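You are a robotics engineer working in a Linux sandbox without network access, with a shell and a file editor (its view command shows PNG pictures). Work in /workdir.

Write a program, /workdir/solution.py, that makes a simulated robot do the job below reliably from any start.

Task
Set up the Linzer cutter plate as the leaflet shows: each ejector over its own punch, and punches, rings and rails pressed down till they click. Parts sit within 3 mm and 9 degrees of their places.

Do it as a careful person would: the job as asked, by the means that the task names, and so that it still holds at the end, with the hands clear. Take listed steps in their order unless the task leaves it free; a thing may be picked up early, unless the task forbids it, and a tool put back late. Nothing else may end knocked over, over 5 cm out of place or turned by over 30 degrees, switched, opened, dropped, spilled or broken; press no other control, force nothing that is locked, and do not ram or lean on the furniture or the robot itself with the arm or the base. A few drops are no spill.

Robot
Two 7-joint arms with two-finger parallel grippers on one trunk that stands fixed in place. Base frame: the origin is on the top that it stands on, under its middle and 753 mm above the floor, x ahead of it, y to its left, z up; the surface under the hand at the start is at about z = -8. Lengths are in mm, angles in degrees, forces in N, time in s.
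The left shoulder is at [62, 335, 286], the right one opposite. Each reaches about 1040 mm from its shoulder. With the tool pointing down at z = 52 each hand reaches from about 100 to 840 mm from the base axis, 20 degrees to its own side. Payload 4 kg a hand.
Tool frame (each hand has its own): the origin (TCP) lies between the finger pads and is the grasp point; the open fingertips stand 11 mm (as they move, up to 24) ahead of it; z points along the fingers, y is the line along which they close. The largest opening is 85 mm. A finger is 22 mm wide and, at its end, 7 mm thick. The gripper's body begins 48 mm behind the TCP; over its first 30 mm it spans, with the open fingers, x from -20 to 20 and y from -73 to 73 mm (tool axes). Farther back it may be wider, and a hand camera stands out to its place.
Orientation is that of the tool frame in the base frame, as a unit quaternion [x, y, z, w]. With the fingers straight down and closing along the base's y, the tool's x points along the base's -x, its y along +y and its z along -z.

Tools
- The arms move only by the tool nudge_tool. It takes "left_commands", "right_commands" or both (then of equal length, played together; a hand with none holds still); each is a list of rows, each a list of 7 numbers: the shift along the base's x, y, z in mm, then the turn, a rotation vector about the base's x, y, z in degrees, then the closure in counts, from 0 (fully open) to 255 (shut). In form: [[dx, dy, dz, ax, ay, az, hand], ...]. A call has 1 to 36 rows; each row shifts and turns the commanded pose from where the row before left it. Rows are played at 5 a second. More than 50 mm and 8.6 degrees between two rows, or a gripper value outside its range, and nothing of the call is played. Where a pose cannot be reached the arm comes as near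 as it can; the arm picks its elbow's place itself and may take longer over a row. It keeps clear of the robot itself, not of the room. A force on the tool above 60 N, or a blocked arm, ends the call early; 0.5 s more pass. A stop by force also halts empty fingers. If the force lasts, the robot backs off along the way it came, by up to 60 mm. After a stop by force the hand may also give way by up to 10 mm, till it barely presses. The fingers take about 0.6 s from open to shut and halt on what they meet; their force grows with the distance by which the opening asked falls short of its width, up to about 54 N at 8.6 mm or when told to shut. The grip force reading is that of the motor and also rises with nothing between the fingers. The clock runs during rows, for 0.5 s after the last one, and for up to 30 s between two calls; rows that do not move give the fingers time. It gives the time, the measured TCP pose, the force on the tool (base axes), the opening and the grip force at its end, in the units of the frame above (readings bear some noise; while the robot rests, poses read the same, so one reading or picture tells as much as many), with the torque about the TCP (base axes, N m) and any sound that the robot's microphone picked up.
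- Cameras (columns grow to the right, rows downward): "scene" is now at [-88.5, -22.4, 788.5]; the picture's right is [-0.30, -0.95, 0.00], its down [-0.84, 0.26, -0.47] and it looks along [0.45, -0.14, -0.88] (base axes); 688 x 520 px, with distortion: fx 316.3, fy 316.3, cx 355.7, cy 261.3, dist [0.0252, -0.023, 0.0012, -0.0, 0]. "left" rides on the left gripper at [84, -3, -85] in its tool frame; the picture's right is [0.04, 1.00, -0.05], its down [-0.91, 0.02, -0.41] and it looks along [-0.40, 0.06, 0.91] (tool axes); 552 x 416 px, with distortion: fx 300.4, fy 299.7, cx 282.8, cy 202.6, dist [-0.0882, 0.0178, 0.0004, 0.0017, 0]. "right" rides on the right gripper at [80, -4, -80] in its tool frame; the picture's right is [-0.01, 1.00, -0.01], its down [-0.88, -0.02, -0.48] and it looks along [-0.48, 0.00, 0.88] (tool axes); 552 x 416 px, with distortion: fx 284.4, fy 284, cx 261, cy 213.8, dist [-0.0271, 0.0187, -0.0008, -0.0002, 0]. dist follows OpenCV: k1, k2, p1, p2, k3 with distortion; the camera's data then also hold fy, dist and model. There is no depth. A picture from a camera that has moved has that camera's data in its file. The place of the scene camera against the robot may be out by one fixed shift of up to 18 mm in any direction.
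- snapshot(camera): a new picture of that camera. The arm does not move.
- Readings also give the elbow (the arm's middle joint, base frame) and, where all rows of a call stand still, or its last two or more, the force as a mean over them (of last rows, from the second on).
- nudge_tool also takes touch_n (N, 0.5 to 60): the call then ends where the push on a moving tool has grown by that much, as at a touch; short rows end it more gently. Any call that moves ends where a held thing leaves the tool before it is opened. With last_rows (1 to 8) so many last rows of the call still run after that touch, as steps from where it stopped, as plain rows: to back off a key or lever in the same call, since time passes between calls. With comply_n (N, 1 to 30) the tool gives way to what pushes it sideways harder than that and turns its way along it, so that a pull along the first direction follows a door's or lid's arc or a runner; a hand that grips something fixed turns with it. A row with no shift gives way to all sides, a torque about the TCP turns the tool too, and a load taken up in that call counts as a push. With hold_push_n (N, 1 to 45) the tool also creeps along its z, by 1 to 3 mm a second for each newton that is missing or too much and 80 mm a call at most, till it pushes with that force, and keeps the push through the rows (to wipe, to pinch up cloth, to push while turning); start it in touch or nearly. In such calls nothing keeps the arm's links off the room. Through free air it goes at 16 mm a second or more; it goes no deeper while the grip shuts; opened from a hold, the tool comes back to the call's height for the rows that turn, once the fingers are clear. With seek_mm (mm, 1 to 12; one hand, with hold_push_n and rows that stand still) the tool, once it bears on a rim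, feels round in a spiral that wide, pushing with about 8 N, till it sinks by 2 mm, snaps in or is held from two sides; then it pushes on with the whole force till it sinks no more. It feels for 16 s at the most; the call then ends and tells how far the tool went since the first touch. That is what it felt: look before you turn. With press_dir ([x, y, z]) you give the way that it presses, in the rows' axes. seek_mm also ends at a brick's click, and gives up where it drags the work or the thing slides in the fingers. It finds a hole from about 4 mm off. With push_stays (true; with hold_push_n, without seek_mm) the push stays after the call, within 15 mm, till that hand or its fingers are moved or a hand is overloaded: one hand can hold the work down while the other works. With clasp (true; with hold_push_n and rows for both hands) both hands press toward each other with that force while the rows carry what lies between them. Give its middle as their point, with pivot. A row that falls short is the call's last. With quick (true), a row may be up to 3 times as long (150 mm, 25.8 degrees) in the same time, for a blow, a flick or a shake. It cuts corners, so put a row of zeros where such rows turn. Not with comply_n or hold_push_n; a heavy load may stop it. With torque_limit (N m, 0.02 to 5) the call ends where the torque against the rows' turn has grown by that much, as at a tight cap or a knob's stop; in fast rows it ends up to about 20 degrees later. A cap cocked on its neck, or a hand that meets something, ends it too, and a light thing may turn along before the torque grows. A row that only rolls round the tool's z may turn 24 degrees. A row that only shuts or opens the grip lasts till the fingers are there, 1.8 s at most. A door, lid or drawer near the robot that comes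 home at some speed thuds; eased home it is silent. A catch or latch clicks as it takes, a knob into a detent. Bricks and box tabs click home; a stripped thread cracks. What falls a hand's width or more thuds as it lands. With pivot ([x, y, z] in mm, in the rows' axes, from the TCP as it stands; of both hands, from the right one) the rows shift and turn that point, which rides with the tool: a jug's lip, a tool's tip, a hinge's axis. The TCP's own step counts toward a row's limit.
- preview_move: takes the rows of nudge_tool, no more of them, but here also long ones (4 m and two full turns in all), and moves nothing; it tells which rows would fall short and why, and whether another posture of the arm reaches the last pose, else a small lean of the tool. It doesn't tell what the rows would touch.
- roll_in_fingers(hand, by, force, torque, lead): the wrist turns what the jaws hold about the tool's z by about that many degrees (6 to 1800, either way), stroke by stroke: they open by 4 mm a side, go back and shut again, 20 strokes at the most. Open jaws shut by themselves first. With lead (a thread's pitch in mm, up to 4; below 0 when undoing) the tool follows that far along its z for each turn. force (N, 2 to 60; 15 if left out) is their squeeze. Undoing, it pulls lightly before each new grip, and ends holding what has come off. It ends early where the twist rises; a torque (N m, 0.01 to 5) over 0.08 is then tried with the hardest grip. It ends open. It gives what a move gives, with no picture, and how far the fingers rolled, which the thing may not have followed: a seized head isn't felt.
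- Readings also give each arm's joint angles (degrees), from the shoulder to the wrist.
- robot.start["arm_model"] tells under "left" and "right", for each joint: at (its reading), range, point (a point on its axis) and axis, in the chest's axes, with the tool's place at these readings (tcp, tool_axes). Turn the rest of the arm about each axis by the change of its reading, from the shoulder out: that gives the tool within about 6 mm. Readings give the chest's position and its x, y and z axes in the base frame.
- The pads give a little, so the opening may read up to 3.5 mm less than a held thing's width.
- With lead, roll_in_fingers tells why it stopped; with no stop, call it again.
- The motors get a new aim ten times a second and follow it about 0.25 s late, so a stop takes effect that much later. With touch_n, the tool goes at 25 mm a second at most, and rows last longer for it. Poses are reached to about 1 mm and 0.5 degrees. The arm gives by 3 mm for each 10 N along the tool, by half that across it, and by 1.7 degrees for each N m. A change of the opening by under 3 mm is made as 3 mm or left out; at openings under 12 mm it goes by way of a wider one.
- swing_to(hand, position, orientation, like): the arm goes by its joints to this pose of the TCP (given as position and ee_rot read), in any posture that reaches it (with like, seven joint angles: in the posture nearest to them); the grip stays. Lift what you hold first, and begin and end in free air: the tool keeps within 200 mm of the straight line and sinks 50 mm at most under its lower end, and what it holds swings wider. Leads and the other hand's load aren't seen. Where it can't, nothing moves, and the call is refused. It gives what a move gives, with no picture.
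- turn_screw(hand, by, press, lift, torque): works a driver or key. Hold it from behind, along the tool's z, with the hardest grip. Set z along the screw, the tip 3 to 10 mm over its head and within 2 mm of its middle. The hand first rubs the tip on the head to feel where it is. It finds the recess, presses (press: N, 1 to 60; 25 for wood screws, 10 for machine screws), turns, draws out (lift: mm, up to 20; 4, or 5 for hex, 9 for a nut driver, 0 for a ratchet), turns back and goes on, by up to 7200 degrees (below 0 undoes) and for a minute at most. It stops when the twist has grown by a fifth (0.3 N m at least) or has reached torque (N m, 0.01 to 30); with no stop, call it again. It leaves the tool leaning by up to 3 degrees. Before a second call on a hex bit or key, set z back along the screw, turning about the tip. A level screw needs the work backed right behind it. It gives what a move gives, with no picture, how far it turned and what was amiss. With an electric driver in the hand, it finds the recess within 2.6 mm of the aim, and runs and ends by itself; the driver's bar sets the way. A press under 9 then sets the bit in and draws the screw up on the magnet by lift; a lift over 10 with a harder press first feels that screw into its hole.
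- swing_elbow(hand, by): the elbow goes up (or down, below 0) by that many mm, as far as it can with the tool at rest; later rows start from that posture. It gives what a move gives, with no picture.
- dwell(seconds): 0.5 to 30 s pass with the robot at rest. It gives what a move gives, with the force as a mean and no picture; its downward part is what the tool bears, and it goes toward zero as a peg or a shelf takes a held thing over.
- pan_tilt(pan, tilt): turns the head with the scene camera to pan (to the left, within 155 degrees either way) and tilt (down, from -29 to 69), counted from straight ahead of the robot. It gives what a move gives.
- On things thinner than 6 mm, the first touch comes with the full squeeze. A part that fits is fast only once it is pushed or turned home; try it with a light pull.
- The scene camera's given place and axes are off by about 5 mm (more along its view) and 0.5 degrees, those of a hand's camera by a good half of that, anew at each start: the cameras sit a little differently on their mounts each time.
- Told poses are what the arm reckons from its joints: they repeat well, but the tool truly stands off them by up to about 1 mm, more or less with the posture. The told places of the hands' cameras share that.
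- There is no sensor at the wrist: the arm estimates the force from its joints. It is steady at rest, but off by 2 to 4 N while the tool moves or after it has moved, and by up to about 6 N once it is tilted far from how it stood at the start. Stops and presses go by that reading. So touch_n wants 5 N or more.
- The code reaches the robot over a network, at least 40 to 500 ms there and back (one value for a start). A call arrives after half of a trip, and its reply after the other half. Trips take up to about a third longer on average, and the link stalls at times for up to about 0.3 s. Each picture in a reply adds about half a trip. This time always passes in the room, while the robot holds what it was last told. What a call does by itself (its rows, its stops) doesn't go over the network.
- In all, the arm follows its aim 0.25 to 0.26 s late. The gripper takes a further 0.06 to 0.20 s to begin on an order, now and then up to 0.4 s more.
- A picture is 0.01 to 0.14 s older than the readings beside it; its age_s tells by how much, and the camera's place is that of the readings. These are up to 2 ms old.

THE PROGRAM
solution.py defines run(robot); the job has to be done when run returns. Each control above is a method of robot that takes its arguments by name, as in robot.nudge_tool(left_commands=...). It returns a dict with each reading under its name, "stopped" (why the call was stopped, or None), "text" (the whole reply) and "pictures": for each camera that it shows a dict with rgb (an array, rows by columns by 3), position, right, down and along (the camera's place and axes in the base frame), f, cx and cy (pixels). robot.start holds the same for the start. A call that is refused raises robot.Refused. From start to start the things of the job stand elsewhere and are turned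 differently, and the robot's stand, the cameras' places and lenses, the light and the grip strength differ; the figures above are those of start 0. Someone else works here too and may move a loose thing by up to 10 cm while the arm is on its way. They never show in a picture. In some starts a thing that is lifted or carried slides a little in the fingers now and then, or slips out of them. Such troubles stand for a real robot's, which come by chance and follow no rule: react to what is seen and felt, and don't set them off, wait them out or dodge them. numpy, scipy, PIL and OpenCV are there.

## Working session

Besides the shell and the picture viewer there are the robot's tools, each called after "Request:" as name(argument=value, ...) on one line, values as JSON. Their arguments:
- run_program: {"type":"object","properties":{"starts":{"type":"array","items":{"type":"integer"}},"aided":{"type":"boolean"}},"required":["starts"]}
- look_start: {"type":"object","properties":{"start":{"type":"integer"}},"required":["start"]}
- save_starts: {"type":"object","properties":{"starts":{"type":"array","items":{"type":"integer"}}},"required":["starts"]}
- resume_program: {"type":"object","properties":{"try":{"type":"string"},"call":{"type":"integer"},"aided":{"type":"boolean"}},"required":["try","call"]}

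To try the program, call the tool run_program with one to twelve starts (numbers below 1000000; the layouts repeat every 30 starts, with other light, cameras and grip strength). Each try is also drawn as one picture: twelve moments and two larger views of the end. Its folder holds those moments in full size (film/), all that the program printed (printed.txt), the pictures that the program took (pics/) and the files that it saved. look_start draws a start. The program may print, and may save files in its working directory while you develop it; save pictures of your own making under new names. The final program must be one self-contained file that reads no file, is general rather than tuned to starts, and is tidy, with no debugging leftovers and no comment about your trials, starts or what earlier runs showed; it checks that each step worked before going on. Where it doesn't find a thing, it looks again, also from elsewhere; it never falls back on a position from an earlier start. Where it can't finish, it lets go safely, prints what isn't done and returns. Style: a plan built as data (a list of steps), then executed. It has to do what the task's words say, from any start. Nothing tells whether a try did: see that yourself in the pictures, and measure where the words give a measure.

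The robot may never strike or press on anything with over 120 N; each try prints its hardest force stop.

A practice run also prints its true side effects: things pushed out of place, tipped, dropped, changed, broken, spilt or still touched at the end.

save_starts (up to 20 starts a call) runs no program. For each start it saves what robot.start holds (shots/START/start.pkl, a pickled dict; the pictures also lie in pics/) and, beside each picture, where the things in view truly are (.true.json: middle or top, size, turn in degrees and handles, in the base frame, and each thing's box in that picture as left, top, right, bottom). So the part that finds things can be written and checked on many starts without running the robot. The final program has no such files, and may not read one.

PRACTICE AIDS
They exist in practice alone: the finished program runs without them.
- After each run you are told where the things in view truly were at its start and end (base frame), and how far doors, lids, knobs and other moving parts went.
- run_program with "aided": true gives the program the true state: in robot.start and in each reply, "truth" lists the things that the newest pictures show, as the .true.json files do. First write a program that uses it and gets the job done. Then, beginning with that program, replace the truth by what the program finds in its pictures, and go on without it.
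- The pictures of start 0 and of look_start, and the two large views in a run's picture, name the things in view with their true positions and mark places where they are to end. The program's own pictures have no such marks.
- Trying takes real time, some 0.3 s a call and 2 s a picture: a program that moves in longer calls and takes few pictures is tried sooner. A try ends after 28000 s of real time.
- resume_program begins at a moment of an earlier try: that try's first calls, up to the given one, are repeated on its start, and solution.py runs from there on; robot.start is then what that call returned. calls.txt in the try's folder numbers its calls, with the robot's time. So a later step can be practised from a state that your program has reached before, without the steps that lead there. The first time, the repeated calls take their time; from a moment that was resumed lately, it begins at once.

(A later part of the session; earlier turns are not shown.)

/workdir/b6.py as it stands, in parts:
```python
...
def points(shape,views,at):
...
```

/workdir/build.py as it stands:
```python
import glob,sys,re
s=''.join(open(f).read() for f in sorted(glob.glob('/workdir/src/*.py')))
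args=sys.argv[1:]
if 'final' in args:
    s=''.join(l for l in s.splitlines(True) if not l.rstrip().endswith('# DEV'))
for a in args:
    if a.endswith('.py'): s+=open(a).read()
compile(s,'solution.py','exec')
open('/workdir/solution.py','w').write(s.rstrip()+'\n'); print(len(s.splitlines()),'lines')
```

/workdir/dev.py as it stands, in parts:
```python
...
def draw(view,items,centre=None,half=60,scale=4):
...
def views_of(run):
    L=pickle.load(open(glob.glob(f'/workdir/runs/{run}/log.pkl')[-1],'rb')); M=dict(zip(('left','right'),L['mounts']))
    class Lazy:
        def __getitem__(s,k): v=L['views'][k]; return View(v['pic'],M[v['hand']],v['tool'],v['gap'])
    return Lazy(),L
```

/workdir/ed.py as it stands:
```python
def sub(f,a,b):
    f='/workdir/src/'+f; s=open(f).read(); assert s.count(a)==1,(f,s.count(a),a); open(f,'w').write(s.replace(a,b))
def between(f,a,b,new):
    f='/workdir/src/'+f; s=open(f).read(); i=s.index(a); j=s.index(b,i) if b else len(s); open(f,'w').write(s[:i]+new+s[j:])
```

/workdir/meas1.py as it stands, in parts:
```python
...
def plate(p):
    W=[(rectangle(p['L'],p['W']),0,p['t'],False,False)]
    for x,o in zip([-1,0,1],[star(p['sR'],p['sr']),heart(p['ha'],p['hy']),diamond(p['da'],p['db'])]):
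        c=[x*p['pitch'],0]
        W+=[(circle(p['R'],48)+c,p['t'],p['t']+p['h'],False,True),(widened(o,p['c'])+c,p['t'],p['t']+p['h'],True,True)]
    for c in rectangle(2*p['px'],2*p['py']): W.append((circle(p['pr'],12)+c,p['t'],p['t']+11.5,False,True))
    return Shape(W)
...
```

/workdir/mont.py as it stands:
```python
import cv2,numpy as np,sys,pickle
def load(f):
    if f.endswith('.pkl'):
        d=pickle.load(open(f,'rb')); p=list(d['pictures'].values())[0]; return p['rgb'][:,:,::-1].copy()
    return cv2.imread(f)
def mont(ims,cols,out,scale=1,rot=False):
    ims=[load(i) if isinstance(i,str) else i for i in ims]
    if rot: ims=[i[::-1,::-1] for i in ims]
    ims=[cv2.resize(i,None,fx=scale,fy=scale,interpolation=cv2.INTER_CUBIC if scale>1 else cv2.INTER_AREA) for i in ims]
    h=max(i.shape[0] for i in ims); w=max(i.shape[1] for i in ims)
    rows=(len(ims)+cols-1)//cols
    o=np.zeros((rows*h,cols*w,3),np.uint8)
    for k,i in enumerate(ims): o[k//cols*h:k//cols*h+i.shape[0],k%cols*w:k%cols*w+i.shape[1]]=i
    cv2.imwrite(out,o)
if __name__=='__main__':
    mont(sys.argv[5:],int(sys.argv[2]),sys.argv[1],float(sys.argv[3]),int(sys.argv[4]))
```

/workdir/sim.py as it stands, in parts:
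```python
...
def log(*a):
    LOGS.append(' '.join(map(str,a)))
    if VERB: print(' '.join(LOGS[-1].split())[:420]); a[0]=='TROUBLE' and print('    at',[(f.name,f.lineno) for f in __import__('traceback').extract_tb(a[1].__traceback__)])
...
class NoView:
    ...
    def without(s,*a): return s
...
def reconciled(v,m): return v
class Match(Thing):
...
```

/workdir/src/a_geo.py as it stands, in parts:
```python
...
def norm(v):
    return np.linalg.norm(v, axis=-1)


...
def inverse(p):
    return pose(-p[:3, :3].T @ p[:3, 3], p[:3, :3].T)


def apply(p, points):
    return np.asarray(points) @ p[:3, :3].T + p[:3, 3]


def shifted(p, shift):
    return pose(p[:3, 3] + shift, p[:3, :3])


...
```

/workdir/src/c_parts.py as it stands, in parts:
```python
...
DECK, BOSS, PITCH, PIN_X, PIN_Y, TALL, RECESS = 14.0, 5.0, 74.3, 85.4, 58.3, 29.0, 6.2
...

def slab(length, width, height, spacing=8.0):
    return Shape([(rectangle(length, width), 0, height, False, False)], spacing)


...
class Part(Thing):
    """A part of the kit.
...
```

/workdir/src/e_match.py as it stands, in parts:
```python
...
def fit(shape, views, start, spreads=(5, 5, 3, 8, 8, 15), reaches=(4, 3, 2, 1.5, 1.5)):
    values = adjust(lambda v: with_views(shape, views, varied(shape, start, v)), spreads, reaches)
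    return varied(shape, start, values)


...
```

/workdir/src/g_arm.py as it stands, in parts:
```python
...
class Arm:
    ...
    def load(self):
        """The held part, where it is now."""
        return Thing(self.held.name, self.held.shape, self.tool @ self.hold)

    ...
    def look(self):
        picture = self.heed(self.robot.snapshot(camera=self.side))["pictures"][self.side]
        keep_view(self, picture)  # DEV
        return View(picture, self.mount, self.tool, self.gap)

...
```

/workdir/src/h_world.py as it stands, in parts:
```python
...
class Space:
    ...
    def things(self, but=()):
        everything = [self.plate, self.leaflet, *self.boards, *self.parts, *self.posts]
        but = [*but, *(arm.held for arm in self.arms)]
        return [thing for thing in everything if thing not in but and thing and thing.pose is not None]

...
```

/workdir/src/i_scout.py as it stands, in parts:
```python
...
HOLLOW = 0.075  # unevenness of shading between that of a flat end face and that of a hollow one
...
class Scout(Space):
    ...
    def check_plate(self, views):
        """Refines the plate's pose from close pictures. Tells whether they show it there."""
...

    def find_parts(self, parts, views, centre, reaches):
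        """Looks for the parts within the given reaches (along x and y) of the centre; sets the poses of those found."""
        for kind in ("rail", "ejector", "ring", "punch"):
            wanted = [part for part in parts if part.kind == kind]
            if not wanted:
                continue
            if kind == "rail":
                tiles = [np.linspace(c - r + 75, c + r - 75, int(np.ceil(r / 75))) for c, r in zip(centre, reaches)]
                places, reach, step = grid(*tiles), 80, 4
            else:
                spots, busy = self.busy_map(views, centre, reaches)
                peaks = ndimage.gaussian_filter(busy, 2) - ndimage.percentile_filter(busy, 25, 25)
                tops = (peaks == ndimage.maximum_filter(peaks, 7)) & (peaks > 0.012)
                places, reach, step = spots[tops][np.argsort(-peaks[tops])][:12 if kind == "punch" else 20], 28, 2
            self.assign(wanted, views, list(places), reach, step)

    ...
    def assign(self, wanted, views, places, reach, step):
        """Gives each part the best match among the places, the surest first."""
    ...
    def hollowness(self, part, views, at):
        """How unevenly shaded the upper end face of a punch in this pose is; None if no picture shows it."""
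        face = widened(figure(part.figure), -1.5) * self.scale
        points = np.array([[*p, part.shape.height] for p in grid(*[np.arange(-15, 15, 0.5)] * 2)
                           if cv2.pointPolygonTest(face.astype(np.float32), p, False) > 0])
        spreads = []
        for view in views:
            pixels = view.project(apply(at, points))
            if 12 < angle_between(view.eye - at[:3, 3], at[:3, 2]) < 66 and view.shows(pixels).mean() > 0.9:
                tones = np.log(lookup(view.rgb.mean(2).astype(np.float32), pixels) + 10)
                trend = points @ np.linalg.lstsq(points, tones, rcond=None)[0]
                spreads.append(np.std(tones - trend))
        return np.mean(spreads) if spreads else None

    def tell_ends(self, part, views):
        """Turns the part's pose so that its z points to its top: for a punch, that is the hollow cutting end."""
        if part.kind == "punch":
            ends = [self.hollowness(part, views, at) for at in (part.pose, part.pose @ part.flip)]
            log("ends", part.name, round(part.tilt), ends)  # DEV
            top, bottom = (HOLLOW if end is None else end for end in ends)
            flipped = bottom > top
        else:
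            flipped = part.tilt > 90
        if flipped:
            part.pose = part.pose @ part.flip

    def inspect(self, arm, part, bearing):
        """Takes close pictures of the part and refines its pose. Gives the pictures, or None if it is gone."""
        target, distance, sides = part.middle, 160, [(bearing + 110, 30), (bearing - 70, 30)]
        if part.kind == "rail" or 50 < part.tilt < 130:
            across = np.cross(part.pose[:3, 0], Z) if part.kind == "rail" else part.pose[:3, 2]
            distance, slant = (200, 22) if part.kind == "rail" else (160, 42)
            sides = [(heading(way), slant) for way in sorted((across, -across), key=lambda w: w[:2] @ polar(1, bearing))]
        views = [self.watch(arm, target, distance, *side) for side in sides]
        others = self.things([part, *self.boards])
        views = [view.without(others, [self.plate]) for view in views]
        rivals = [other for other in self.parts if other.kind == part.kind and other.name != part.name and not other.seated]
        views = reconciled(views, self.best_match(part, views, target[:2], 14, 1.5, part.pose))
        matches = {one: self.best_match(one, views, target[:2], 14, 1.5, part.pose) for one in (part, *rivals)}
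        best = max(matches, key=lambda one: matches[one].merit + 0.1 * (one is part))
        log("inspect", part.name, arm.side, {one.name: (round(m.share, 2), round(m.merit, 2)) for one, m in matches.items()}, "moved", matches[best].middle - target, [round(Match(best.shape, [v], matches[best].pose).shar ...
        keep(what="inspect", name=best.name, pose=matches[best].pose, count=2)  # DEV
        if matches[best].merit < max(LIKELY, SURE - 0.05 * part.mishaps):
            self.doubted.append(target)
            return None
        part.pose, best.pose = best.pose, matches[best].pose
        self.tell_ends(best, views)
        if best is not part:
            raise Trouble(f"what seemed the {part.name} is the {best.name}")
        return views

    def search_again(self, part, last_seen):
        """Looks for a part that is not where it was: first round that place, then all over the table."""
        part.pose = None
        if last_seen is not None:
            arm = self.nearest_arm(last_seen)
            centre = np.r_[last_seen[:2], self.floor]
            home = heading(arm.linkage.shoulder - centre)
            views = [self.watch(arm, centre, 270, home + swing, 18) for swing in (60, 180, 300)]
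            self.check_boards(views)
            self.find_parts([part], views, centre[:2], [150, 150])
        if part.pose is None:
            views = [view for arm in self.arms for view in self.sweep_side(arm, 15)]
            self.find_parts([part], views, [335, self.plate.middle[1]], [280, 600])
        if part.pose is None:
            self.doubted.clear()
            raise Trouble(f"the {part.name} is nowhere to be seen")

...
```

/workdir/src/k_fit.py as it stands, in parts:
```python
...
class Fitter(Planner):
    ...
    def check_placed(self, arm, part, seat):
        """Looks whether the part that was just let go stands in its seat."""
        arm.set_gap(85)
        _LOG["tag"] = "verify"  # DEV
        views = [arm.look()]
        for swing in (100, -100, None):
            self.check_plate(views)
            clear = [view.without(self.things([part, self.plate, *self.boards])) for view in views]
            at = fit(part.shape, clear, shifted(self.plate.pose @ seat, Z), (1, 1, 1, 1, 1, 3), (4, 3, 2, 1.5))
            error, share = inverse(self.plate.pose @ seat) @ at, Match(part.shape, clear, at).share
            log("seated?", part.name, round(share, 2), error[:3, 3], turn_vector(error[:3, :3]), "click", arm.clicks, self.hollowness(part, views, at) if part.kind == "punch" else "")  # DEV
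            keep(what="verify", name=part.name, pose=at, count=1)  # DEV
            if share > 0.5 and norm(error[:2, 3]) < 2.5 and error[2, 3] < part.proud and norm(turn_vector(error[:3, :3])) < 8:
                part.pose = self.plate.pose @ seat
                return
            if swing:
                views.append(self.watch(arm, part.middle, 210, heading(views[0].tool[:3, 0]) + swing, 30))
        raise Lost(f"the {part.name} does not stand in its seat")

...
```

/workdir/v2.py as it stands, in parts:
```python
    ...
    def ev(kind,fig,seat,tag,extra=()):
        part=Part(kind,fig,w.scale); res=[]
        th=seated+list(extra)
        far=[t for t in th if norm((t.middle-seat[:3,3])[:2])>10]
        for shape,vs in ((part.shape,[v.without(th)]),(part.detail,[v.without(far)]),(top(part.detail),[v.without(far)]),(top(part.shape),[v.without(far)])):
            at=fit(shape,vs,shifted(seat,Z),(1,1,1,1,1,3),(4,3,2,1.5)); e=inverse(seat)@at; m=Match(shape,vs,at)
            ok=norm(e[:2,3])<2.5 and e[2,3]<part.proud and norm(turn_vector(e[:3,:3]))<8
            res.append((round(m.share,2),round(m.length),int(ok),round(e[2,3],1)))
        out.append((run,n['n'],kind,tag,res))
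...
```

```bash
cd /workdir && sed -i 's/res.append((round(m.share,2),round(m.length),int(ok),round(e\[2,3\],1)))/res.append((round(m.share,2),round(m.length),int(ok),round(e[2,3],1),round(m.merit,2),round(m.end_share,2)))/' v2.py
ls -d runs/02[0-2]_* runs/019_* | xargs -n1 basename | timeout 570 xargs -P2 -n1 python3 v2.py 2>&1 | tail -5
python3 - <<'E'
import pickle,glob,numpy as np
R=[r for f in glob.glob('/workdir/ds/v2_*.pkl') for r in pickle.load(open(f,'rb'))]
np.set_printoptions(precision=2,linewidth=200,suppress=True,legacy='1.25')
for kind in ('punch','ejector','ring','rail'):
  for k in (0,1,2):
    P=np.array([r[4][k] for r in R if r[2]==kind and r[3]=='pos']); N=np.array([r[4][k] for r in R if r[2]==kind and r[3]=='neg'])
    N=N[N[:,1]>0.4*np.median(P[:,1])]
    print(kind,k,len(P),'merit pos low',np.sort(P[:,4])[:9],'| neg',len(N),np.sort(N[:,4])[::-1][:5],'share neg',np.sort(N[:,0])[::-1][:5])
for r in R:
    if r[3]=='pos' and r[4][0][0]<0.5: print(r[:3],r[4][0],r[4][2])
E
```

```text
punch 0 90 merit pos low [0.97 0.97 1.12 1.19 1.67 1.69 1.81 1.86 1.93] | neg 63 [3.03 2.99 2.62 2.57 2.3 ] share neg [0.82 0.81 0.7  0.65 0.62]
punch 1 90 merit pos low [0.93 1.01 1.08 1.22 1.57 1.68 1.69 1.85 1.87] | neg 63 [2.94 2.77 2.7  2.66 2.52] share neg [0.77 0.76 0.7  0.7  0.68]
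punch 2 90 merit pos low [0.76 0.88 0.97 1.22 1.39 1.62 1.86 1.9  2.04] | neg 63 [2.94 2.77 2.66 2.57 2.52] share neg [0.77 0.76 0.7  0.68 0.65]
ejector 0 78 merit pos low [2.25 2.26 2.32 2.37 2.39 2.4  2.41 2.44 2.47] | neg 90 [1.73 1.71 1.71 1.5  1.49] share neg [0.57 0.57 0.55 0.52 0.51]
ejector 1 78 merit pos low [2.23 2.32 2.32 2.36 2.38 2.42 2.43 2.43 2.45] | neg 90 [1.93 1.88 1.87 1.8  1.8 ] share neg [0.5  0.49 0.48 0.47 0.46]
ejector 2 78 merit pos low [2.12 2.3  2.3  2.31 2.36 2.37 2.41 2.43 2.44] | neg 90 [1.77 1.7  1.7  1.68 1.6 ] share neg [0.44 0.44 0.42 0.42 0.39]
ring 0 104 merit pos low [1.39 1.59 1.61 1.64 1.78 1.88 1.91 2.01 2.03] | neg 78 [1.29 1.26 1.24 1.22 1.17] share neg [0.42 0.38 0.36 0.36 0.35]
ring 1 104 merit pos low [1.93 2.   2.06 2.07 2.13 2.26 2.27 2.31 2.31] | neg 78 [1.71 1.7  1.66 1.64 1.64] share neg [0.42 0.42 0.39 0.38 0.37]
ring 2 104 merit pos low [2.75 2.85 2.87 2.91 2.91 2.95 2.95 2.96 2.98] | neg 78 [1.7  1.66 1.62 1.57 1.49] share neg [0.43 0.4  0.37 0.37 0.35]
rail 0 50 merit pos low [0.72 1.32 1.71 1.95 1.97 1.98 1.98 1.99 1.99] | neg 26 [0.54 0.54 0.54 0.51 0.51] share neg [0.37 0.34 0.33 0.32 0.31]
rail 1 50 merit pos low [0.72 1.32 1.71 1.95 1.97 1.98 1.98 1.99 1.99] | neg 26 [0.54 0.54 0.54 0.51 0.51] share neg [0.37 0.34 0.33 0.32 0.31]
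rail 2 50 merit pos low [0.74 1.54 1.87 1.95 2.04 2.09 2.16 2.19 2.2 ] | neg 18 [0.84 0.81 0.81 0.78 0.76] share neg [0.54 0.52 0.52 0.49 0.43]
('021_start141', 113, 'rail') (0.46, 917, 1, 2.9, 1.71, 0.4) (0.5, 852, 1, 3.1, 1.87, 0.49)
('021_start141', 115, 'rail') (0.16, 1099, 1, 1.2, 0.72, 0.2) (0.17, 759, 1, 1.6, 0.74, 0.22)
('022_start156', 88, 'ring') (0.45, 284, 1, 1.0, 1.39, 0.54) (0.85, 215, 1, 1.0, 2.91, 0.93)
('020_start106', 30, 'punch') (0.45, 275, 1, 1.3, 1.69, 0.39) (0.42, 228, 1, 1.0, 1.62, 0.39)
('020_start106', 31, 'punch') (0.27, 208, 1, 1.2, 1.12, 0.26) (0.2, 188, 1, 0.9, 0.88, 0.21)
('020_start106', 32, 'punch') (0.3, 250, 1, 1.6, 1.19, 0.33) (0.24, 185, 1, 1.2, 0.97, 0.26)
('020_start103', 137, 'rail') (0.45, 821, 1, 2.3, 1.32, 0.2) (0.47, 769, 1, 2.2, 1.54, 0.34)
('020_start101', 20, 'punch') (0.49, 330, 1, 0.8, 1.81, 0.52) (0.6, 229, 1, 0.9, 2.22, 0.72)
('019_start87', 28, 'punch') (0.44, 221, 1, 1.1, 1.67, 0.43) (0.36, 198, 1, 0.9, 1.39, 0.34)
('019_start87', 29, 'punch') (0.26, 203, 1, 0.3, 0.97, 0.25) (0.35, 150, 1, 1.1, 1.22, 0.37)
('019_start87', 30, 'punch') (0.26, 170, 1, 1.3, 0.97, 0.3) (0.21, 150, 1, 1.4, 0.76, 0.22)
```

```bash
cd /workdir && cat > v3.py <<'E'
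from dev import *
R=[r for f in glob.glob('/workdir/ds/v2_*.pkl') for r in pickle.load(open(f,'rb'))]
from dev import R as RR
N=sorted([r for r in R if r[2]=='punch' and r[3]=='neg'],key=lambda r:-r[4][0][0])[:2]
print(N)
ims=[]
for run,k,neg in [(r[0],r[1],1) for r in N]+[('020_start106',30,0),('020_start106',31,0),('019_start87',28,0),('019_start87',29,0),('021_start141',115,0),('020_start103',137,0)]:
    V,L=views_of(run); n=[n for n in L['notes'] if n['n']==k and n['what']=='verify'][0]
    kind=n['name'].split()[-1]; fig=n['name'].split()[0] if ' ' in n['name'] else ''
    p=Part(kind,fig,L['scale']); v=V[k-1]
    c=apply(n['pose'],p.shape.middle)
    big=neg or kind=='rail'
    ims.append(draw(v,[(p.shape,n['pose'])] if big else [],c,225 if big else 56,1 if big else 4)); ims[-1]=cv2.resize(ims[-1],(450,450))
cv2.imwrite('/tmp/a.png',np.vstack([np.hstack(ims[:4]),np.hstack(ims[4:])]))
E
python3 v3.py; grep -n 'v11[3-6]\]' runs/021_start141/log.txt | cut -c1-180
```

```text
[('021_start124', 30, 'punch', 'neg', [(0.82, 181, 1, 0.1, 2.99, 0.82), (0.7, 307, 1, 0.6, 2.66, 0.71), (0.7, 307, 1, 0.6, 2.66, 0.71), (0.82, 181, 1, 0.1, 2.99, 0.82)]), ('022_start160', 36, 'punch', 'neg', [(0.81, 187, 1, 0.3, 3.03, 0.81), (0.77, 290, 1, 0.5, 2.94, 0.79), (0.77, 290, 1, 0.5, 2.94, 0.78), (0.81, 187, 1, 0.3, 3.03, 0.81)])]
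523:[1896 v113] plate 0.85 383 [-0.28 -2.07 -0.47] -0.88
524:[1896 v113] seated? rail 0.46 [-0.06  0.06  2.88] [ 0.22  0.76 -0.14] click 3 
525:[1898 v113] travel left [ 391.26 -126.2   138.12] 14 [ 47.  48.   0.  66. -13.  74. -54.] [ 18.   4.  39.   1. -28.   9.  17.] 0.0
526:[1899 v114] plate 0.67 1134 [-2.7  -0.31 -1.22] 0.29
527:[1899 v114] seated? rail 0.7 [-1.14 -1.64  4.69] [0.08 0.09 0.11] click 3 
528:[1903 v114] travel left [ 365.64 -104.7   138.12] 27 [ 61.  34.  -0.  95.  17.  44. 115.] [ 3. -0.  4.  0. -3. -1.  3.] 0.0
529:[1904 v115] plate 0.71 1438 [ 0.55 -1.17  1.34] -0.07
530:[1904 v115] seated? rail 0.56 [ 0.03 -1.73  4.4 ] [-0.35  0.47  0.35] click 3 
531:[1904 v115] TROUBLE the rail does not stand in its seat
532:[1911 v115] travel left [398.09 453.23 215.  ] 27 [-20.  13.   0. 110.  -0.  57.   0.] [ 47.   6.  61.   1. -20.   4.  23.] 1.0
533:[1914 v115] travel right [ 372.99 -120.3   163.32] 19 [  34.   20.    0.  112.    1.   49. -121.] [ -8.   1. -11.  -0.   5.   0.  -5.] 1.0
534:[1918 v116] travel right [ 380.58 -119.5   163.32] 16 [ 33.  20.   0. 112.  -0.  48.   1.] [-31.   7. -43.  -1.  23.   4. -23.] 2.0
```

View /tmp/a.png

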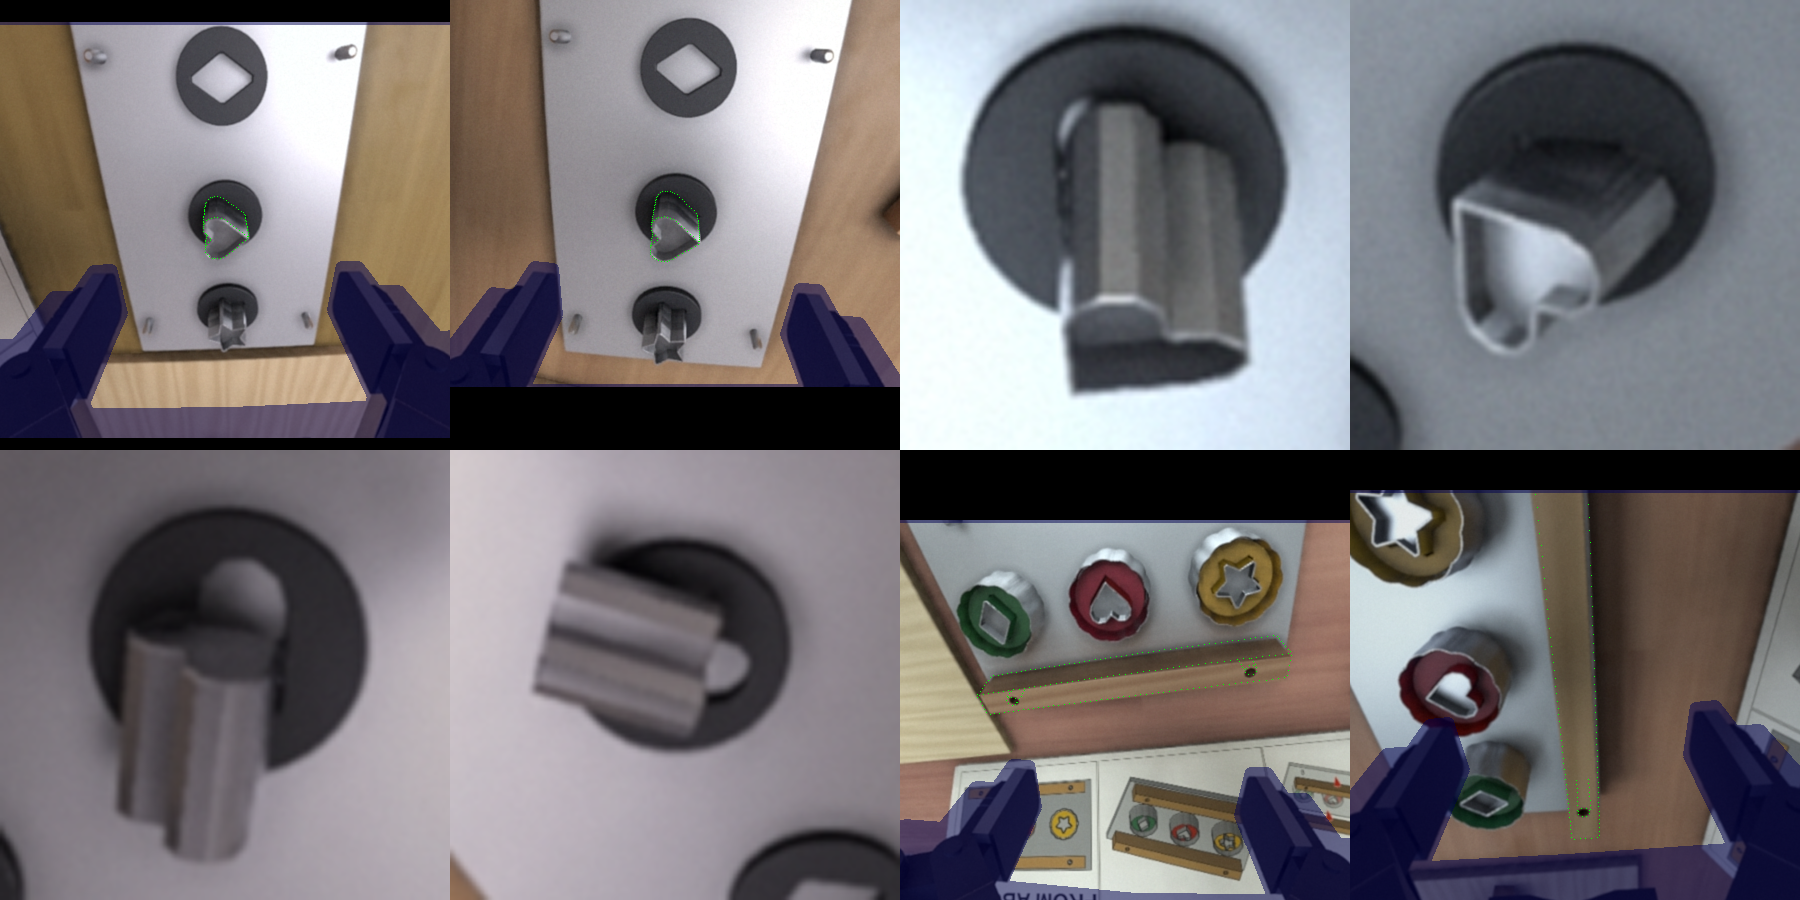

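```bash
cd /workdir && python3 - <<'E'
from ed import *
sub('c_parts.py','''def slab(length''','''def crown(shape):
    """The shape with only its upper edges, which show even where its foot is hidden or mirrors the plate."""
    top = copy(shape)
    top.length = shape.length * (shape.points[:, 2] > shape.height - 1.2 * RECESS)
    return top


def slab(length''')
sub('k_fit.py','''        views = [arm.look()]
        for swing in (100, -100, None):
            self.check_plate(views)
            clear = [view.without(self.things([part, self.plate, *self.boards])) for view in views]
            at = fit(part.shape, clear, shifted(self.plate.pose @ seat, Z), (1, 1, 1, 1, 1, 3), (4, 3, 2, 1.5))
            error, share = inverse(self.plate.pose @ seat) @ at, Match(part.shape, clear, at).share
''','''        views, top = [arm.look()], crown(part.detail)
        beside = [thing for thing in self.things([self.plate, *self.boards]) if norm((thing.middle - part.middle)[:2]) > 10]
        for needed, swing in ((0.6, 100), (0.53, -100), (0.45, None)):
            self.check_plate(views)
            clear = [view.without(beside) for view in views]
            at = fit(top, clear, shifted(self.plate.pose @ seat, Z), (1, 1, 1, 1, 1, 3), (4, 3, 2, 1.5))
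            error, share = inverse(self.plate.pose @ seat) @ at, Match(top, clear, at).share
''')
sub('k_fit.py','if share > 0.5 and norm(error','if share > needed and norm(error')
sub('i_scout.py','''                places, reach, step = spots[tops][np.argsort(-peaks[tops])][:12 if kind == "punch" else 20], 28, 2
''','''                places, reach, step = [centre, *spots[tops][np.argsort(-peaks[tops])][:12 if kind == "punch" else 20]], 28, 2
''')
E
sed -n '150,330p' src/g_arm.py; cat src/j_plan.py
```

```text
        self.outward = 1 if side == "left" else -1
        self.linkage = Linkage(robot.start["arm_model"][side], np.array(robot.start["chest position"]))
        self.mount, self.aim, self.closure = np.eye(4), self.tool, 0.0
        self.held = self.hold = self.first_hold = None
        self.clicks = self.pops = 0
        self.told_camera = inverse(self.tool) @ View(robot.start["pictures"][side], self.mount).told

    def reading(self, name):
        return np.array(self.readings[f"{self.side}_{name}"], float)

    @property
    def tool(self):
        return pose(self.reading("position"), Rotation.from_quat(self.reading("ee_rot")).as_matrix())

    @property
    def posture(self):
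        return self.reading("joint angles")

    @property
    def gap(self):
        return float(self.reading("finger_gap"))

    @property
    def load(self):
        """The held part, where it is now."""
        return Thing(self.held.name, self.held.shape, self.tool @ self.hold)

    def unload(self):
        self.held.pose, self.held = self.load.pose, None

    def heed(self, reply):
        """Takes in a reply's readings and sounds, and makes sure that a held part is still held."""
        self.readings.update(reply)
        sounds = " ".join(re.findall("heard:.*", reply["text"]))
        self.clicks += len(re.findall("snap|click", sounds))
        self.pops += sounds.count("pop")
        if self.held and (self.gap < 8 or "left the tool" in reply["text"]):
            name, self.aim = self.held.name, self.tool
            self.unload()
            raise Lost(f"the {name} slipped out")
        return reply

    def look(self):
        picture = self.heed(self.robot.snapshot(camera=self.side))["pictures"][self.side]
        keep_view(self, picture)  # DEV
        return View(picture, self.mount, self.tool, self.gap)

    def looking_at(self, target, distance, bearing, slant):
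        """The tool pose that puts the camera at this bearing from the target and this far off the vertical."""
        camera = self.told_camera @ self.mount
        ray = camera[:3, :3] @ unit([0, -0.2, 1])
        lean = np.degrees(np.arctan2(-ray[0], ray[2])) - slant
        rotation = turn(Z * (bearing + 180)) @ turn(Y * lean) @ DOWN
        return pose(target - rotation @ (camera[:3, 3] + distance * ray), rotation)

    def rows(self, path, stride=45.0):
        rows = []
        for a, b in zip([self.aim] + path, path):
            step = np.r_[b[:3, 3] - a[:3, 3], turn_vector(b[:3, :3] @ a[:3, :3].T)]
            count = int(max(1, np.ceil(norm(step[:3]) / stride), np.ceil(norm(step[3:]) / 8.4)))
            rows += [[*map(float, step / count), self.closure]] * count
        return rows

    def play(self, rows, **options):
        return self.heed(self.robot.nudge_tool(**{f"{self.side}_commands": rows}, **options))

    def can_follow(self, path):
        rows = self.rows(path)
        while len(rows) > 36:
            pairs = [np.array(rows[i:i + 2]) for i in range(0, len(rows), 2)]
            rows = [[*map(float, pair[:, :6].sum(0)), self.closure] for pair in pairs]
        reply = self.robot.preview_move(**{f"{self.side}_commands": rows})
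        if "fall short" in reply["text"]: log("preview", reply["text"][:200])  # DEV
        return "fall short" not in reply["text"]

    def move(self, *path, stride=45.0, **options):
        """Moves along straight lines through the poses. Gives the reason if it was stopped."""
        rows = self.rows(list(path), stride)
        for first in range(0, len(rows), 36):
            reply = self.play(rows[first:first + 36], **options)
            if reply["stopped"]:
                self.aim = self.tool
                if "left the tool" in reply["text"] and len(path) == 1:
                    return self.move(*path, stride=stride, **options)
                return reply["stopped"]
        self.aim = path[-1]
        return None

    def shift(self, by, **options):
        return self.move(shifted(self.aim, by), **options)

    def settle(self, goal, within=0.25):
        """Moves to the goal and takes out what the joints' friction leaves of the way."""
        self.move(goal, stride=10)
        for _ in range(4):
            shift, twist = goal[:3, 3] - self.tool[:3, 3], goal[:3, :3] @ self.tool[:3, :3].T
            if norm(shift[:2]) < within and norm(turn_vector(twist)) < 1.2 * within or norm(shift) > 5:
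                break
            self.move(pose(self.aim[:3, 3] + 0.9 * shift, twist @ self.aim[:3, :3]))

    def seek(self):
        """Feels round under a light push till the held part sinks into its seat."""
        self.play([[0.0] * 6 + [self.closure]] * 5, hold_push_n=9, press_dir=[0, 0, -1], seek_mm=2.5)
        self.aim = shifted(self.tool, -Z * TOOL_GIVE * max(0.0, self.reading("force")[2]))
        self.move(self.tool)

    def press(self, most):
        """Builds up a straight downward push till something clicks or the fingers slip, and takes it off again.

        Tells whether it got through all its steps.
        """
        start, posture, clicks, force = self.tool, self.posture, self.clicks, 0.0
        for wanted in (14, 23, 31, 37, most - 4, most, most):
            force += wanted - self.reading("force")[2]
            drift = (self.tool - start)[:3, 3] * [1, 1, 0]
            stopped = self.move(self.linkage.pressing(posture, shifted(start, -drift), min(force, wanted + 20)), stride=4)
            log("  press", wanted, round(force), "F", self.reading("force"), "drift", (self.tool - start)[:3, 3], self.gap, self.clicks > clicks)  # DEV
            ended = stopped or self.clicks > clicks or self.miss(start)[0] > 3.0
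            if ended:
                break
        self.move(start, stride=8)
        return not ended

    def swing(self, goal, posture):
        try:
            reply = self.robot.swing_to(hand=self.side, position=goal[:3, 3].tolist(), like=posture.tolist(),
                                        orientation=Rotation.from_matrix(goal[:3, :3]).as_quat().tolist())
        except self.robot.Refused as refusal:
            log("refused", refusal)  # DEV
            raise Blocked(f"the {self.side} arm cannot get there") from refusal
        stopped = self.heed(reply)["stopped"]
        self.aim = self.tool if stopped else goal
        return stopped

    def set_gap(self, gap):
        self.closure = 255.0 if gap <= 0 else closure_for(gap)
        self.play([[0.0] * 6 + [self.closure]])

    def miss(self, goal):
        """How far the tool is from the goal: mm, degrees."""
        return norm(goal[:3, 3] - self.tool[:3, 3]), norm(turn_vector(goal[:3, :3] @ self.tool[:3, :3].T))


# --------------------------------------------------------------------------- choosing grips

Grip = namedtuple("Grip", "cost arm tool width opening purpose goal")
PAD_DEPTH = 9.0  # from the fingertip to the middle of the grip
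GRIP_INSET = {"punch": 8.0, "ejector": 2.5, "ring": 5.5, "rail": 8.0}  # from the part's top to the middle of the grip
STANDOFF = 45.0


class Planner(Scout):
    """Chooses how to take a part and where to bring it next."""

    def ways_to_hold(self, part, leans, sideways):
        """Yields (cost, tool pose, width); `leans` count from the part's axis, or from its side if sideways."""
        acrosses = [Z] if sideways else part.flats()
        level = unit(np.cross(part.pose[2, :3], Z))
        if 50 < part.tilt < 130 and not sideways:
            acrosses.append(level)
        for across in acrosses:
            width, middle = part.squeeze(across)
            base, stations = (np.cross(level, Z) if sideways else -Z), (0,)
            if part.kind == "rail":
                base = -Y * np.sign(part.pose[2, 1]) if sideways else -Z
                stations = (-68, 68, -88, 88, -35, 35) if sideways else (0, -25, 25)
            for lean, station, sign in grid(leans, stations, (1, -1)):
                ahead = turn(across * lean) @ base
                point = middle + station * X - Z * ahead[2] * (middle[2] - GRIP_INSET[part.kind])
                axes = np.transpose([np.cross(sign * across, ahead), sign * across, ahead])
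                tool = part.pose @ pose(point - ahead * (fingertip(width) - PAD_DEPTH), axes)
                slope = abs(90 - angle_between(tool[:3, 1], Z))
                if angle_between(tool[:3, 2], -Z) < 72 and slope < 46:
                    habit = abs(abs(lean) - leans[0]) / 6 + abs(abs(station) - abs(stations[0])) / 8
                    yield habit + slope / 3, tool, width

    def can_stand_off(self, arm, part, tool):
        """Whether the hand, drawn back from this pose, has room to open wide and rise."""
        back = tool @ pose(-STANDOFF * Z)
        return all(self.hand_clearance(arm, shifted(back, rise * Z), 85, [part]) > 2 + rise / 4 for rise in (0, 20))

    def clear_grip(self, arm, part, tool, width):
        """Raises the grip and narrows its opening till it is clear. Gives (cost, tool, opening) or None."""
        def room(lift, gap, back=0.0):
            return self.hand_clearance(arm, shifted(tool, lift * up) @ pose(-back * Z), gap, [part])

        up = (Z - tool[:3, 1] * tool[2, 1]) / (1 - tool[2, 1] ** 2)
        underside = apply(part.pose, part.shape.corners)[:, 2].min()
        above = apply(tool, gripper_skin(round(width)))[:, 2].min() - underside
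        best, most = None, 7 + 5 * abs(tool[2, 0])
        for spare in (14, 9, 5.5):
            lift = np.clip(1.8 - min(room(4, width) - 4, room(4, width + spare) - 4, above + 0.4), 0, most)
            least = min(room(lift, width), room(lift, width + spare), room(lift, width + spare, 20))
            cost = lift / 3 + (14 - spare) / 2 + max(0, 6 - room(lift + 6, width + spare))
            if least > 1.0 and (best is None or cost < best[0]) and self.can_stand_off(arm, part, shifted(tool, lift * up)):
                best = cost, shifted(tool, lift * up), width + spare
            if best and best[0] < 2.5:
                break
        return best

    def best_goal(self, arm, part, hold, opening, goals, near):
        """The best of the goals, given as (cost, the part's pose), for a part that is held like this."""
        best = np.inf, None
        for cost, goal in sorted(goals, key=lambda entry: entry[0])[:90]:
            if cost + 1.5 > best[0]:
                break
            tool = goal @ inverse(hold)
            room = self.hand_clearance(arm, shifted(tool, 2 * Z), opening, [part])
            if room > 2.5 and self.can_stand_off(arm, part, tool):
                cost += self.reach(arm, shifted(tool, 40 * Z), tool, near)[1] + max(0, 8 - room) / 2
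                if cost < best[0]:
                    best = cost, goal
        return best

    def seats(self, part, seat):
        return [(0.0, self.plate.pose @ seat @ symmetry) for symmetry in part.symmetries]

    def set_on_top(self, part, rotation, spot):
        """The part's pose on a free, level place at the spot and the room round it, or (None, 0)."""
        at = pose([*spot, 0], rotation) @ pose(-part.shape.middle)
        points, level, but = apply(at, part.sketch.points), self.floor, [part]
        for board in self.boards:
            if abs(apply(inverse(board.pose), points)[:, :2]).max() < board.shape.outline.max() + (
                    20 if part.kind == "rail" else -22):
                level, but = board.pose[2, 3] + board.shape.height, [part, board]
        rise = Z * (level - points[:, 2].min())
        room = min(thing.shape.distance(apply(inverse(thing.pose), points + rise)).min()
                   for thing in self.things(but) + self.clutter)
        return (shifted(at, rise), room) if room > 28 else (None, 0.0)

    def free_places(self, arm, part, rotation, seat):
        """Places (cost, pose) at which to put the part down, in easy reach of a hand that can also reach its seat."""
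        def handy(hand, points, most):
            distance = norm(points - hand.linkage.shoulder[:2])
            return (distance > 290) & (distance < most)

        target = (self.plate.pose @ seat)[:2, 3]
        spots = grid(range(170, 461, 30), self.plate.middle[1] + np.arange(-420, 421, 30))
        fitters = [hand for hand in self.arms if norm(target - hand.linkage.shoulder[:2]) < 620]
        spots = spots[handy(arm, spots, 640) & np.any([handy(hand, spots, 580) for hand in fitters], axis=0)]
        rooms = [max(self.set_on_top(part, turn(Z * a) @ rotation, spot)[1] for a in (0, 45, 90, 135)) for spot in spots]
        costs = norm(spots - part.middle[:2]) / 120 + np.maximum(0, 75 - np.array(rooms)) / 8
        chosen, places = [], []
        for cost, spot in sorted(zip(costs, map(tuple, spots))):
            if len(chosen) < 7 and all(norm(np.subtract(spot, other)) > 70 for other in chosen):
                chosen.append(spot)
                places += [(cost, self.set_on_top(part, turn(Z * a) @ rotation, spot)[0]) for a in range(0, 360, 30)]
        return [place for place in places if place[1] is not None]

    def resting_place(self, arm):
        """Where the hand can put down the part that it holds, on a side that faces away from the palm."""
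        part = arm.held
        part.pose = arm.load.pose
        sides = np.array([Z, *part.flats()]) @ part.pose[:3, :3].T
        for side in sorted([*sides, *-sides], key=lambda way: way @ arm.tool[:3, 2])[:3]:
            places = self.free_places(arm, part, turn_onto(side, Z) @ part.pose[:3, :3], np.eye(4))
            goal = self.best_goal(arm, part, arm.hold, arm.gap + 12, places, arm.posture)[1]
            if goal is not None:
                return goal
        raise Trouble(f"there is no room to put the {part.name} down")

    def pressing_pose(self, arm, part, point, gap):
        """A tool pose, as upright as may be, in which the fingertips rest on the point."""
        pads, tips = pad_model(gap)
        best = np.inf, None
        for swing, lean in sorted(grid(range(-180, 180, 30), (0, -12, 12, -24, 24)), key=lambda way: abs(way) @ [1, 9]):
            cost = abs(swing) / 30 + abs(lean) * 0.3
            if cost + 3 > best[0]:
                break
            tool = pose(rotation=turn(Z * (heading(-arm.tool[:3, 0]) + swing)) @ turn(Y * lean) @ DOWN)
            points = apply(tool @ tips, pads.points)
            tool = shifted(tool, point - points[points[:, 2] < points[:, 2].min() + 0.1].mean(0))
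            if self.hand_clearance(arm, shifted(tool, 5 * Z), gap, [part]) > 4:
                best = min(best, (cost + self.reach(arm, shifted(tool, 16 * Z), shifted(tool, -25 * Z))[1], tool), key=lambda entry: entry[0])
        if best[1] is None:
            raise Trouble(f"the {arm.side} hand cannot press on the {part.name}")
        return best[1]

    def stages(self, part):
        """What may be done with the part next: (purpose, the leans to try, sideways). Only the first is progress."""
        def both(*leans):
            return [sign * lean for lean in leans for sign in (1, -1) if sign > 0 or lean % 180]

        if part.tilt < (40 if part.kind == "rail" else 50):
            return [("seat", both(0, 10, 20, 30), False), ("stand", both(0, 15, 30, 45), False)]
        if part.kind == "rail":
            return [("hand over", both(0, 12, 24), True)]
        if part.tilt < 130:
            return [("stand", both(60, 65, 55, 45, 35, 30, 25), False),
                    ("lay", both(90, 75, 105, 60, 120, 45, 135), False), ("lay", both(0, 15, 30), True)]
        return [("lay", both(150, 120, 155, 115, 135), False), ("carry", both(180, 165, 150, 135), False)]

    def goals(self, arm, part, purpose, tool, seat):
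        if purpose == "seat":
            return self.seats(part, seat)
        axis = part.pose[:3, 2]
        if purpose == "lay" and part.tilt >= 130:
            end = unit(np.cross(tool[:3, 1], Z))
            end = min(end, -end, key=lambda way: (turn_onto(axis, way) @ tool[:3, 2])[2])
        else:
            end = {"stand": Z, "lay": unit(axis * [1, 1, 0]), "carry": -Z}[purpose]
        key = arm.side, *end.round(2)
        if key not in self.known_places:
            places = self.free_places(arm, part, turn_onto(axis, end) @ part.pose[:3, :3], seat)
            places = [(cost, at) for cost, at in places if norm((at - part.pose)[:3, 2:].T) @ [60, 1] > 40]
            if purpose != "stand":
                places = [(cost + self.tipping_cost(part, at), at) for cost, at in places]
            self.known_places[key] = places
        return self.known_places[key]

    def tipping_cost(self, part, at):
        """How awkward it would be to take the part from this pose with the lean that tipping it by 90 degrees needs."""
        rotation = turn(Z * (heading(at[:3, 2] + 0.01 * at[:3, 0]) + 180)) @ turn(-30 * Y) @ DOWN
        tool = pose(apply(at, part.shape.middle) + 4 * Z, rotation) @ pose(-22 * Z)
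        if self.hand_clearance(self.arms[0], tool, np.ptp(part.shape.outline) + 20, [part]) < 5:
            return np.inf
        return min(self.best_posture(arm, tool)[1] for arm in self.arms)

    def choose_grip(self, part, seat, favourite=None, shunned=()):
        """The best grip for the next stage on the part's way to its seat; grips like the shunned ones count less."""
        self.known_places, options, best = {}, [], Grip(60.0 + 8 * (part.moves + len(shunned)), *[None] * 6)
        handicaps = {arm: 2.5 * (favourite not in (None, arm)) + 4 * sum(old.arm is arm for old in shunned[1:])
                     for arm in self.arms}
        for rank, (purpose, leans, sideways) in enumerate(self.stages(part)):
            for cost, tool, width in self.ways_to_hold(part, leans, sideways):
                cost += 3 * sum(norm(turn_vector(tool[:3, :3] @ old.tool[:3, :3].T)) < 20 for old in shunned)
                cost += rank and 10 + 2 * rank + 8 * part.moves
                options += [(cost + handicaps[arm], arm, tool, width, purpose) for arm in self.arms]
        for cost, arm, tool, width, purpose in sorted(options, key=lambda option: option[0]):
            if cost + 1.5 > best.cost:
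                break
            posture, strain = self.reach(arm, shifted(tool, 3 * Z) @ pose(-STANDOFF * Z), tool, favourite and arm.posture)
            clear = cost + strain < best.cost and self.clear_grip(arm, part, tool, width)
            if not clear:
                continue
            cost, tool, opening, goal = cost + strain + clear[0], *clear[1:], None
            if purpose != "hand over" and cost < best.cost:
                goals = self.goals(arm, part, purpose, tool, seat)
                more, goal = self.best_goal(arm, part, inverse(tool) @ part.pose, width + 10, goals, posture)
                cost += more
            if cost < best.cost:
                best = Grip(cost, arm, tool, width, opening, purpose, goal)
        if not best.arm:
            raise Trouble(f"neither hand can get at the {part.name}")
        log("grip", part.name, f"tilt {part.tilt:.0f}", best.purpose, best.arm.side, f"cost {best.cost:.1f} w {best.width:.1f} open {best.opening:.1f}", "z", best.tool[:3, 2], "x", best.tool[:3, 0], "goal", None if best.goal is None else best.goal[:3, 3].round())  # DEV
        return best
```

```bash
cd /workdir && python3 - <<'E'
from ed import *
sub('i_scout.py','''[centre, *spots[tops][np.argsort(-peaks[tops])][:12 if kind == "punch" else 20]], 28, 2''','''spots[tops][np.argsort(-peaks[tops])][:12 if kind == "punch" else 20], 28, 2''')
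sub('i_scout.py','''def find_parts(self, parts, views, centre, reaches):''','''def find_parts(self, parts, views, centre, reaches, *likely_spots):''')
sub('i_scout.py','''self.assign(wanted, views, list(places), reach, step)''','''self.assign(wanted, views, [*likely_spots, *places], reach, step)''')
sub('i_scout.py','''self.find_parts([part], views, centre[:2], [150, 150])''','''self.find_parts([part], views, centre[:2], [150, 150], centre[:2])''')
E
cat > v4.py <<'E'
from dev import *
run=sys.argv[1]
V,L=views_of(run); out=[]
p=Part('ring','',L['scale'])
for n in L['notes']:
    if n['what']=='inspect' and n['name']=='ring':
        vs=[V[n['n']-2],V[n['n']-1]]
        at=n['pose'] if n['pose'][2,2]>0 else n['pose']@p.flip
        vs=reconciled(vs,Match(p.shape,vs,at))
        ms=[Match(p.shape,vs,fit(p.shape,vs,a)) for a in (at,at@p.flip)]
        out.append(f"{ms[0].share-ms[1].share:.2f}")
print(run,*out)
E
ls -d runs/02[0-2]_* runs/019_* | xargs -n1 basename | timeout 570 xargs -P2 -n1 python3 v4.py 2>&1 | tail -40
```

```text
019_start82 0.04 0.07 0.11 0.07
019_start62 0.04 0.10 0.09 0.07 0.06
019_start87 0.14 0.08 0.06 0.11
019_start89 0.10 0.01 0.03 0.10 0.12
020_start101 0.10 0.09 0.08 0.08
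020_start103 0.07 0.08 0.08 0.10
020_start106 0.08 0.14 0.12
020_start108 0.03 0.05 0.10 0.09
020_start111 0.12 0.05 0.10 0.12 0.13
020_start90
020_start95 0.15 0.06 0.10 0.11
020_start91 0.07 0.07 0.11 0.10
021_start120 0.11 0.07 0.13 0.08
021_start123 0.03 0.12 0.03 0.11
021_start126
021_start124 0.11 0.13 0.14 0.09
021_start127 0.08 0.09 0.12
021_start133 0.14 0.09 0.12
021_start136 0.10 0.03 0.11 0.09
021_start141 0.10 0.02 0.07 0.09 0.14
022_start154 0.09 0.09 0.09 0.09 0.11
022_start156 0.10 0.14 0.06
022_start159 0.10 0.13 0.13
022_start160 0.11 0.11 0.06 0.07
022_start162 0.08 0.12 0.12
022_start164 0.09 0.09 0.06 0.07
022_start166 0.05 0.13 0.12 0.11
022_start171 0.12 0.07 0.08 0.10 0.10
```

```bash
cd /workdir && python3 - <<'E'
from ed import *
between('i_scout.py','    def tell_ends(','    def inspect(','''    def tell_ends(self, part, views):
        """Turns the part's pose so that its z points to its top: a punch's hollow end, a ring's bevelled one."""
        def likelihood(at):
            if part.kind == "punch":
                log("end", part.name, round(at[2, 2], 2), self.hollowness(part, views, at))  # DEV
                return self.hollowness(part, views, at)
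            if part.kind == "ring":
                return Match(part.shape, views, fit(part.shape, views, at)).share + 0.025 * at[2, 2]
            return at[2, 2]

        part.pose = max(part.pose, part.pose @ part.flip, key=likelihood)

''')
sub('i_scout.py','''of a punch in this pose is; None if no picture shows it."""''','''of a punch in this pose is; middling if no picture shows it."""''')
sub('i_scout.py','return np.mean(spreads) if spreads else None','return np.mean(spreads) if spreads else HOLLOW')
E
grep -n "def tell_ends" -A16 src/i_scout.py; python3 build.py; cat all.sh; timeout 500 python3 sim.py 6 | tail -3
```

```text
280:    def tell_ends(self, part, views):
281-        """Turns the part's pose so that its z points to its top: a punch's hollow end, a ring's bevelled one."""
282-        def likelihood(at):
283-            if part.kind == "punch":
284-                log("end", part.name, round(at[2, 2], 2), self.hollowness(part, views, at))  # DEV
285-                return self.hollowness(part, views, at)
286-            if part.kind == "ring":
287-                return Match(part.shape, views, fit(part.shape, views, at)).share + 0.025 * at[2, 2]
288-            return at[2, 2]
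289-
290-        part.pose = max(part.pose, part.pose @ part.flip, key=likelihood)
291-
292-    def inspect(self, arm, part, bearing):
293-        """Takes close pictures of the part and refines its pose. Gives the pictures, or None if it is gone."""
294-        target, distance, sides = part.middle, 160, [(bearing + 110, 30), (bearing - 70, 30)]
295-        if part.kind == "rail" or 50 < part.tilt < 130:
296-            across = np.cross(part.pose[:3, 0], Z) if part.kind == "rail" else part.pose[:3, 2]
2057 lines
#!/bin/bash
# usage: all.sh from to
cd /workdir; seq $1 $2 | timeout 560 xargs -P2 -n1 sh -c 'timeout 200 python3 sim.py $0 2>&1 | tail -1' | sort -n | cut -c1-330
6 done 11 31s rows 2577 swings 9 detours 0 short 0 carries 20 high [115 119 132] rows 241 defl 38 {}
```

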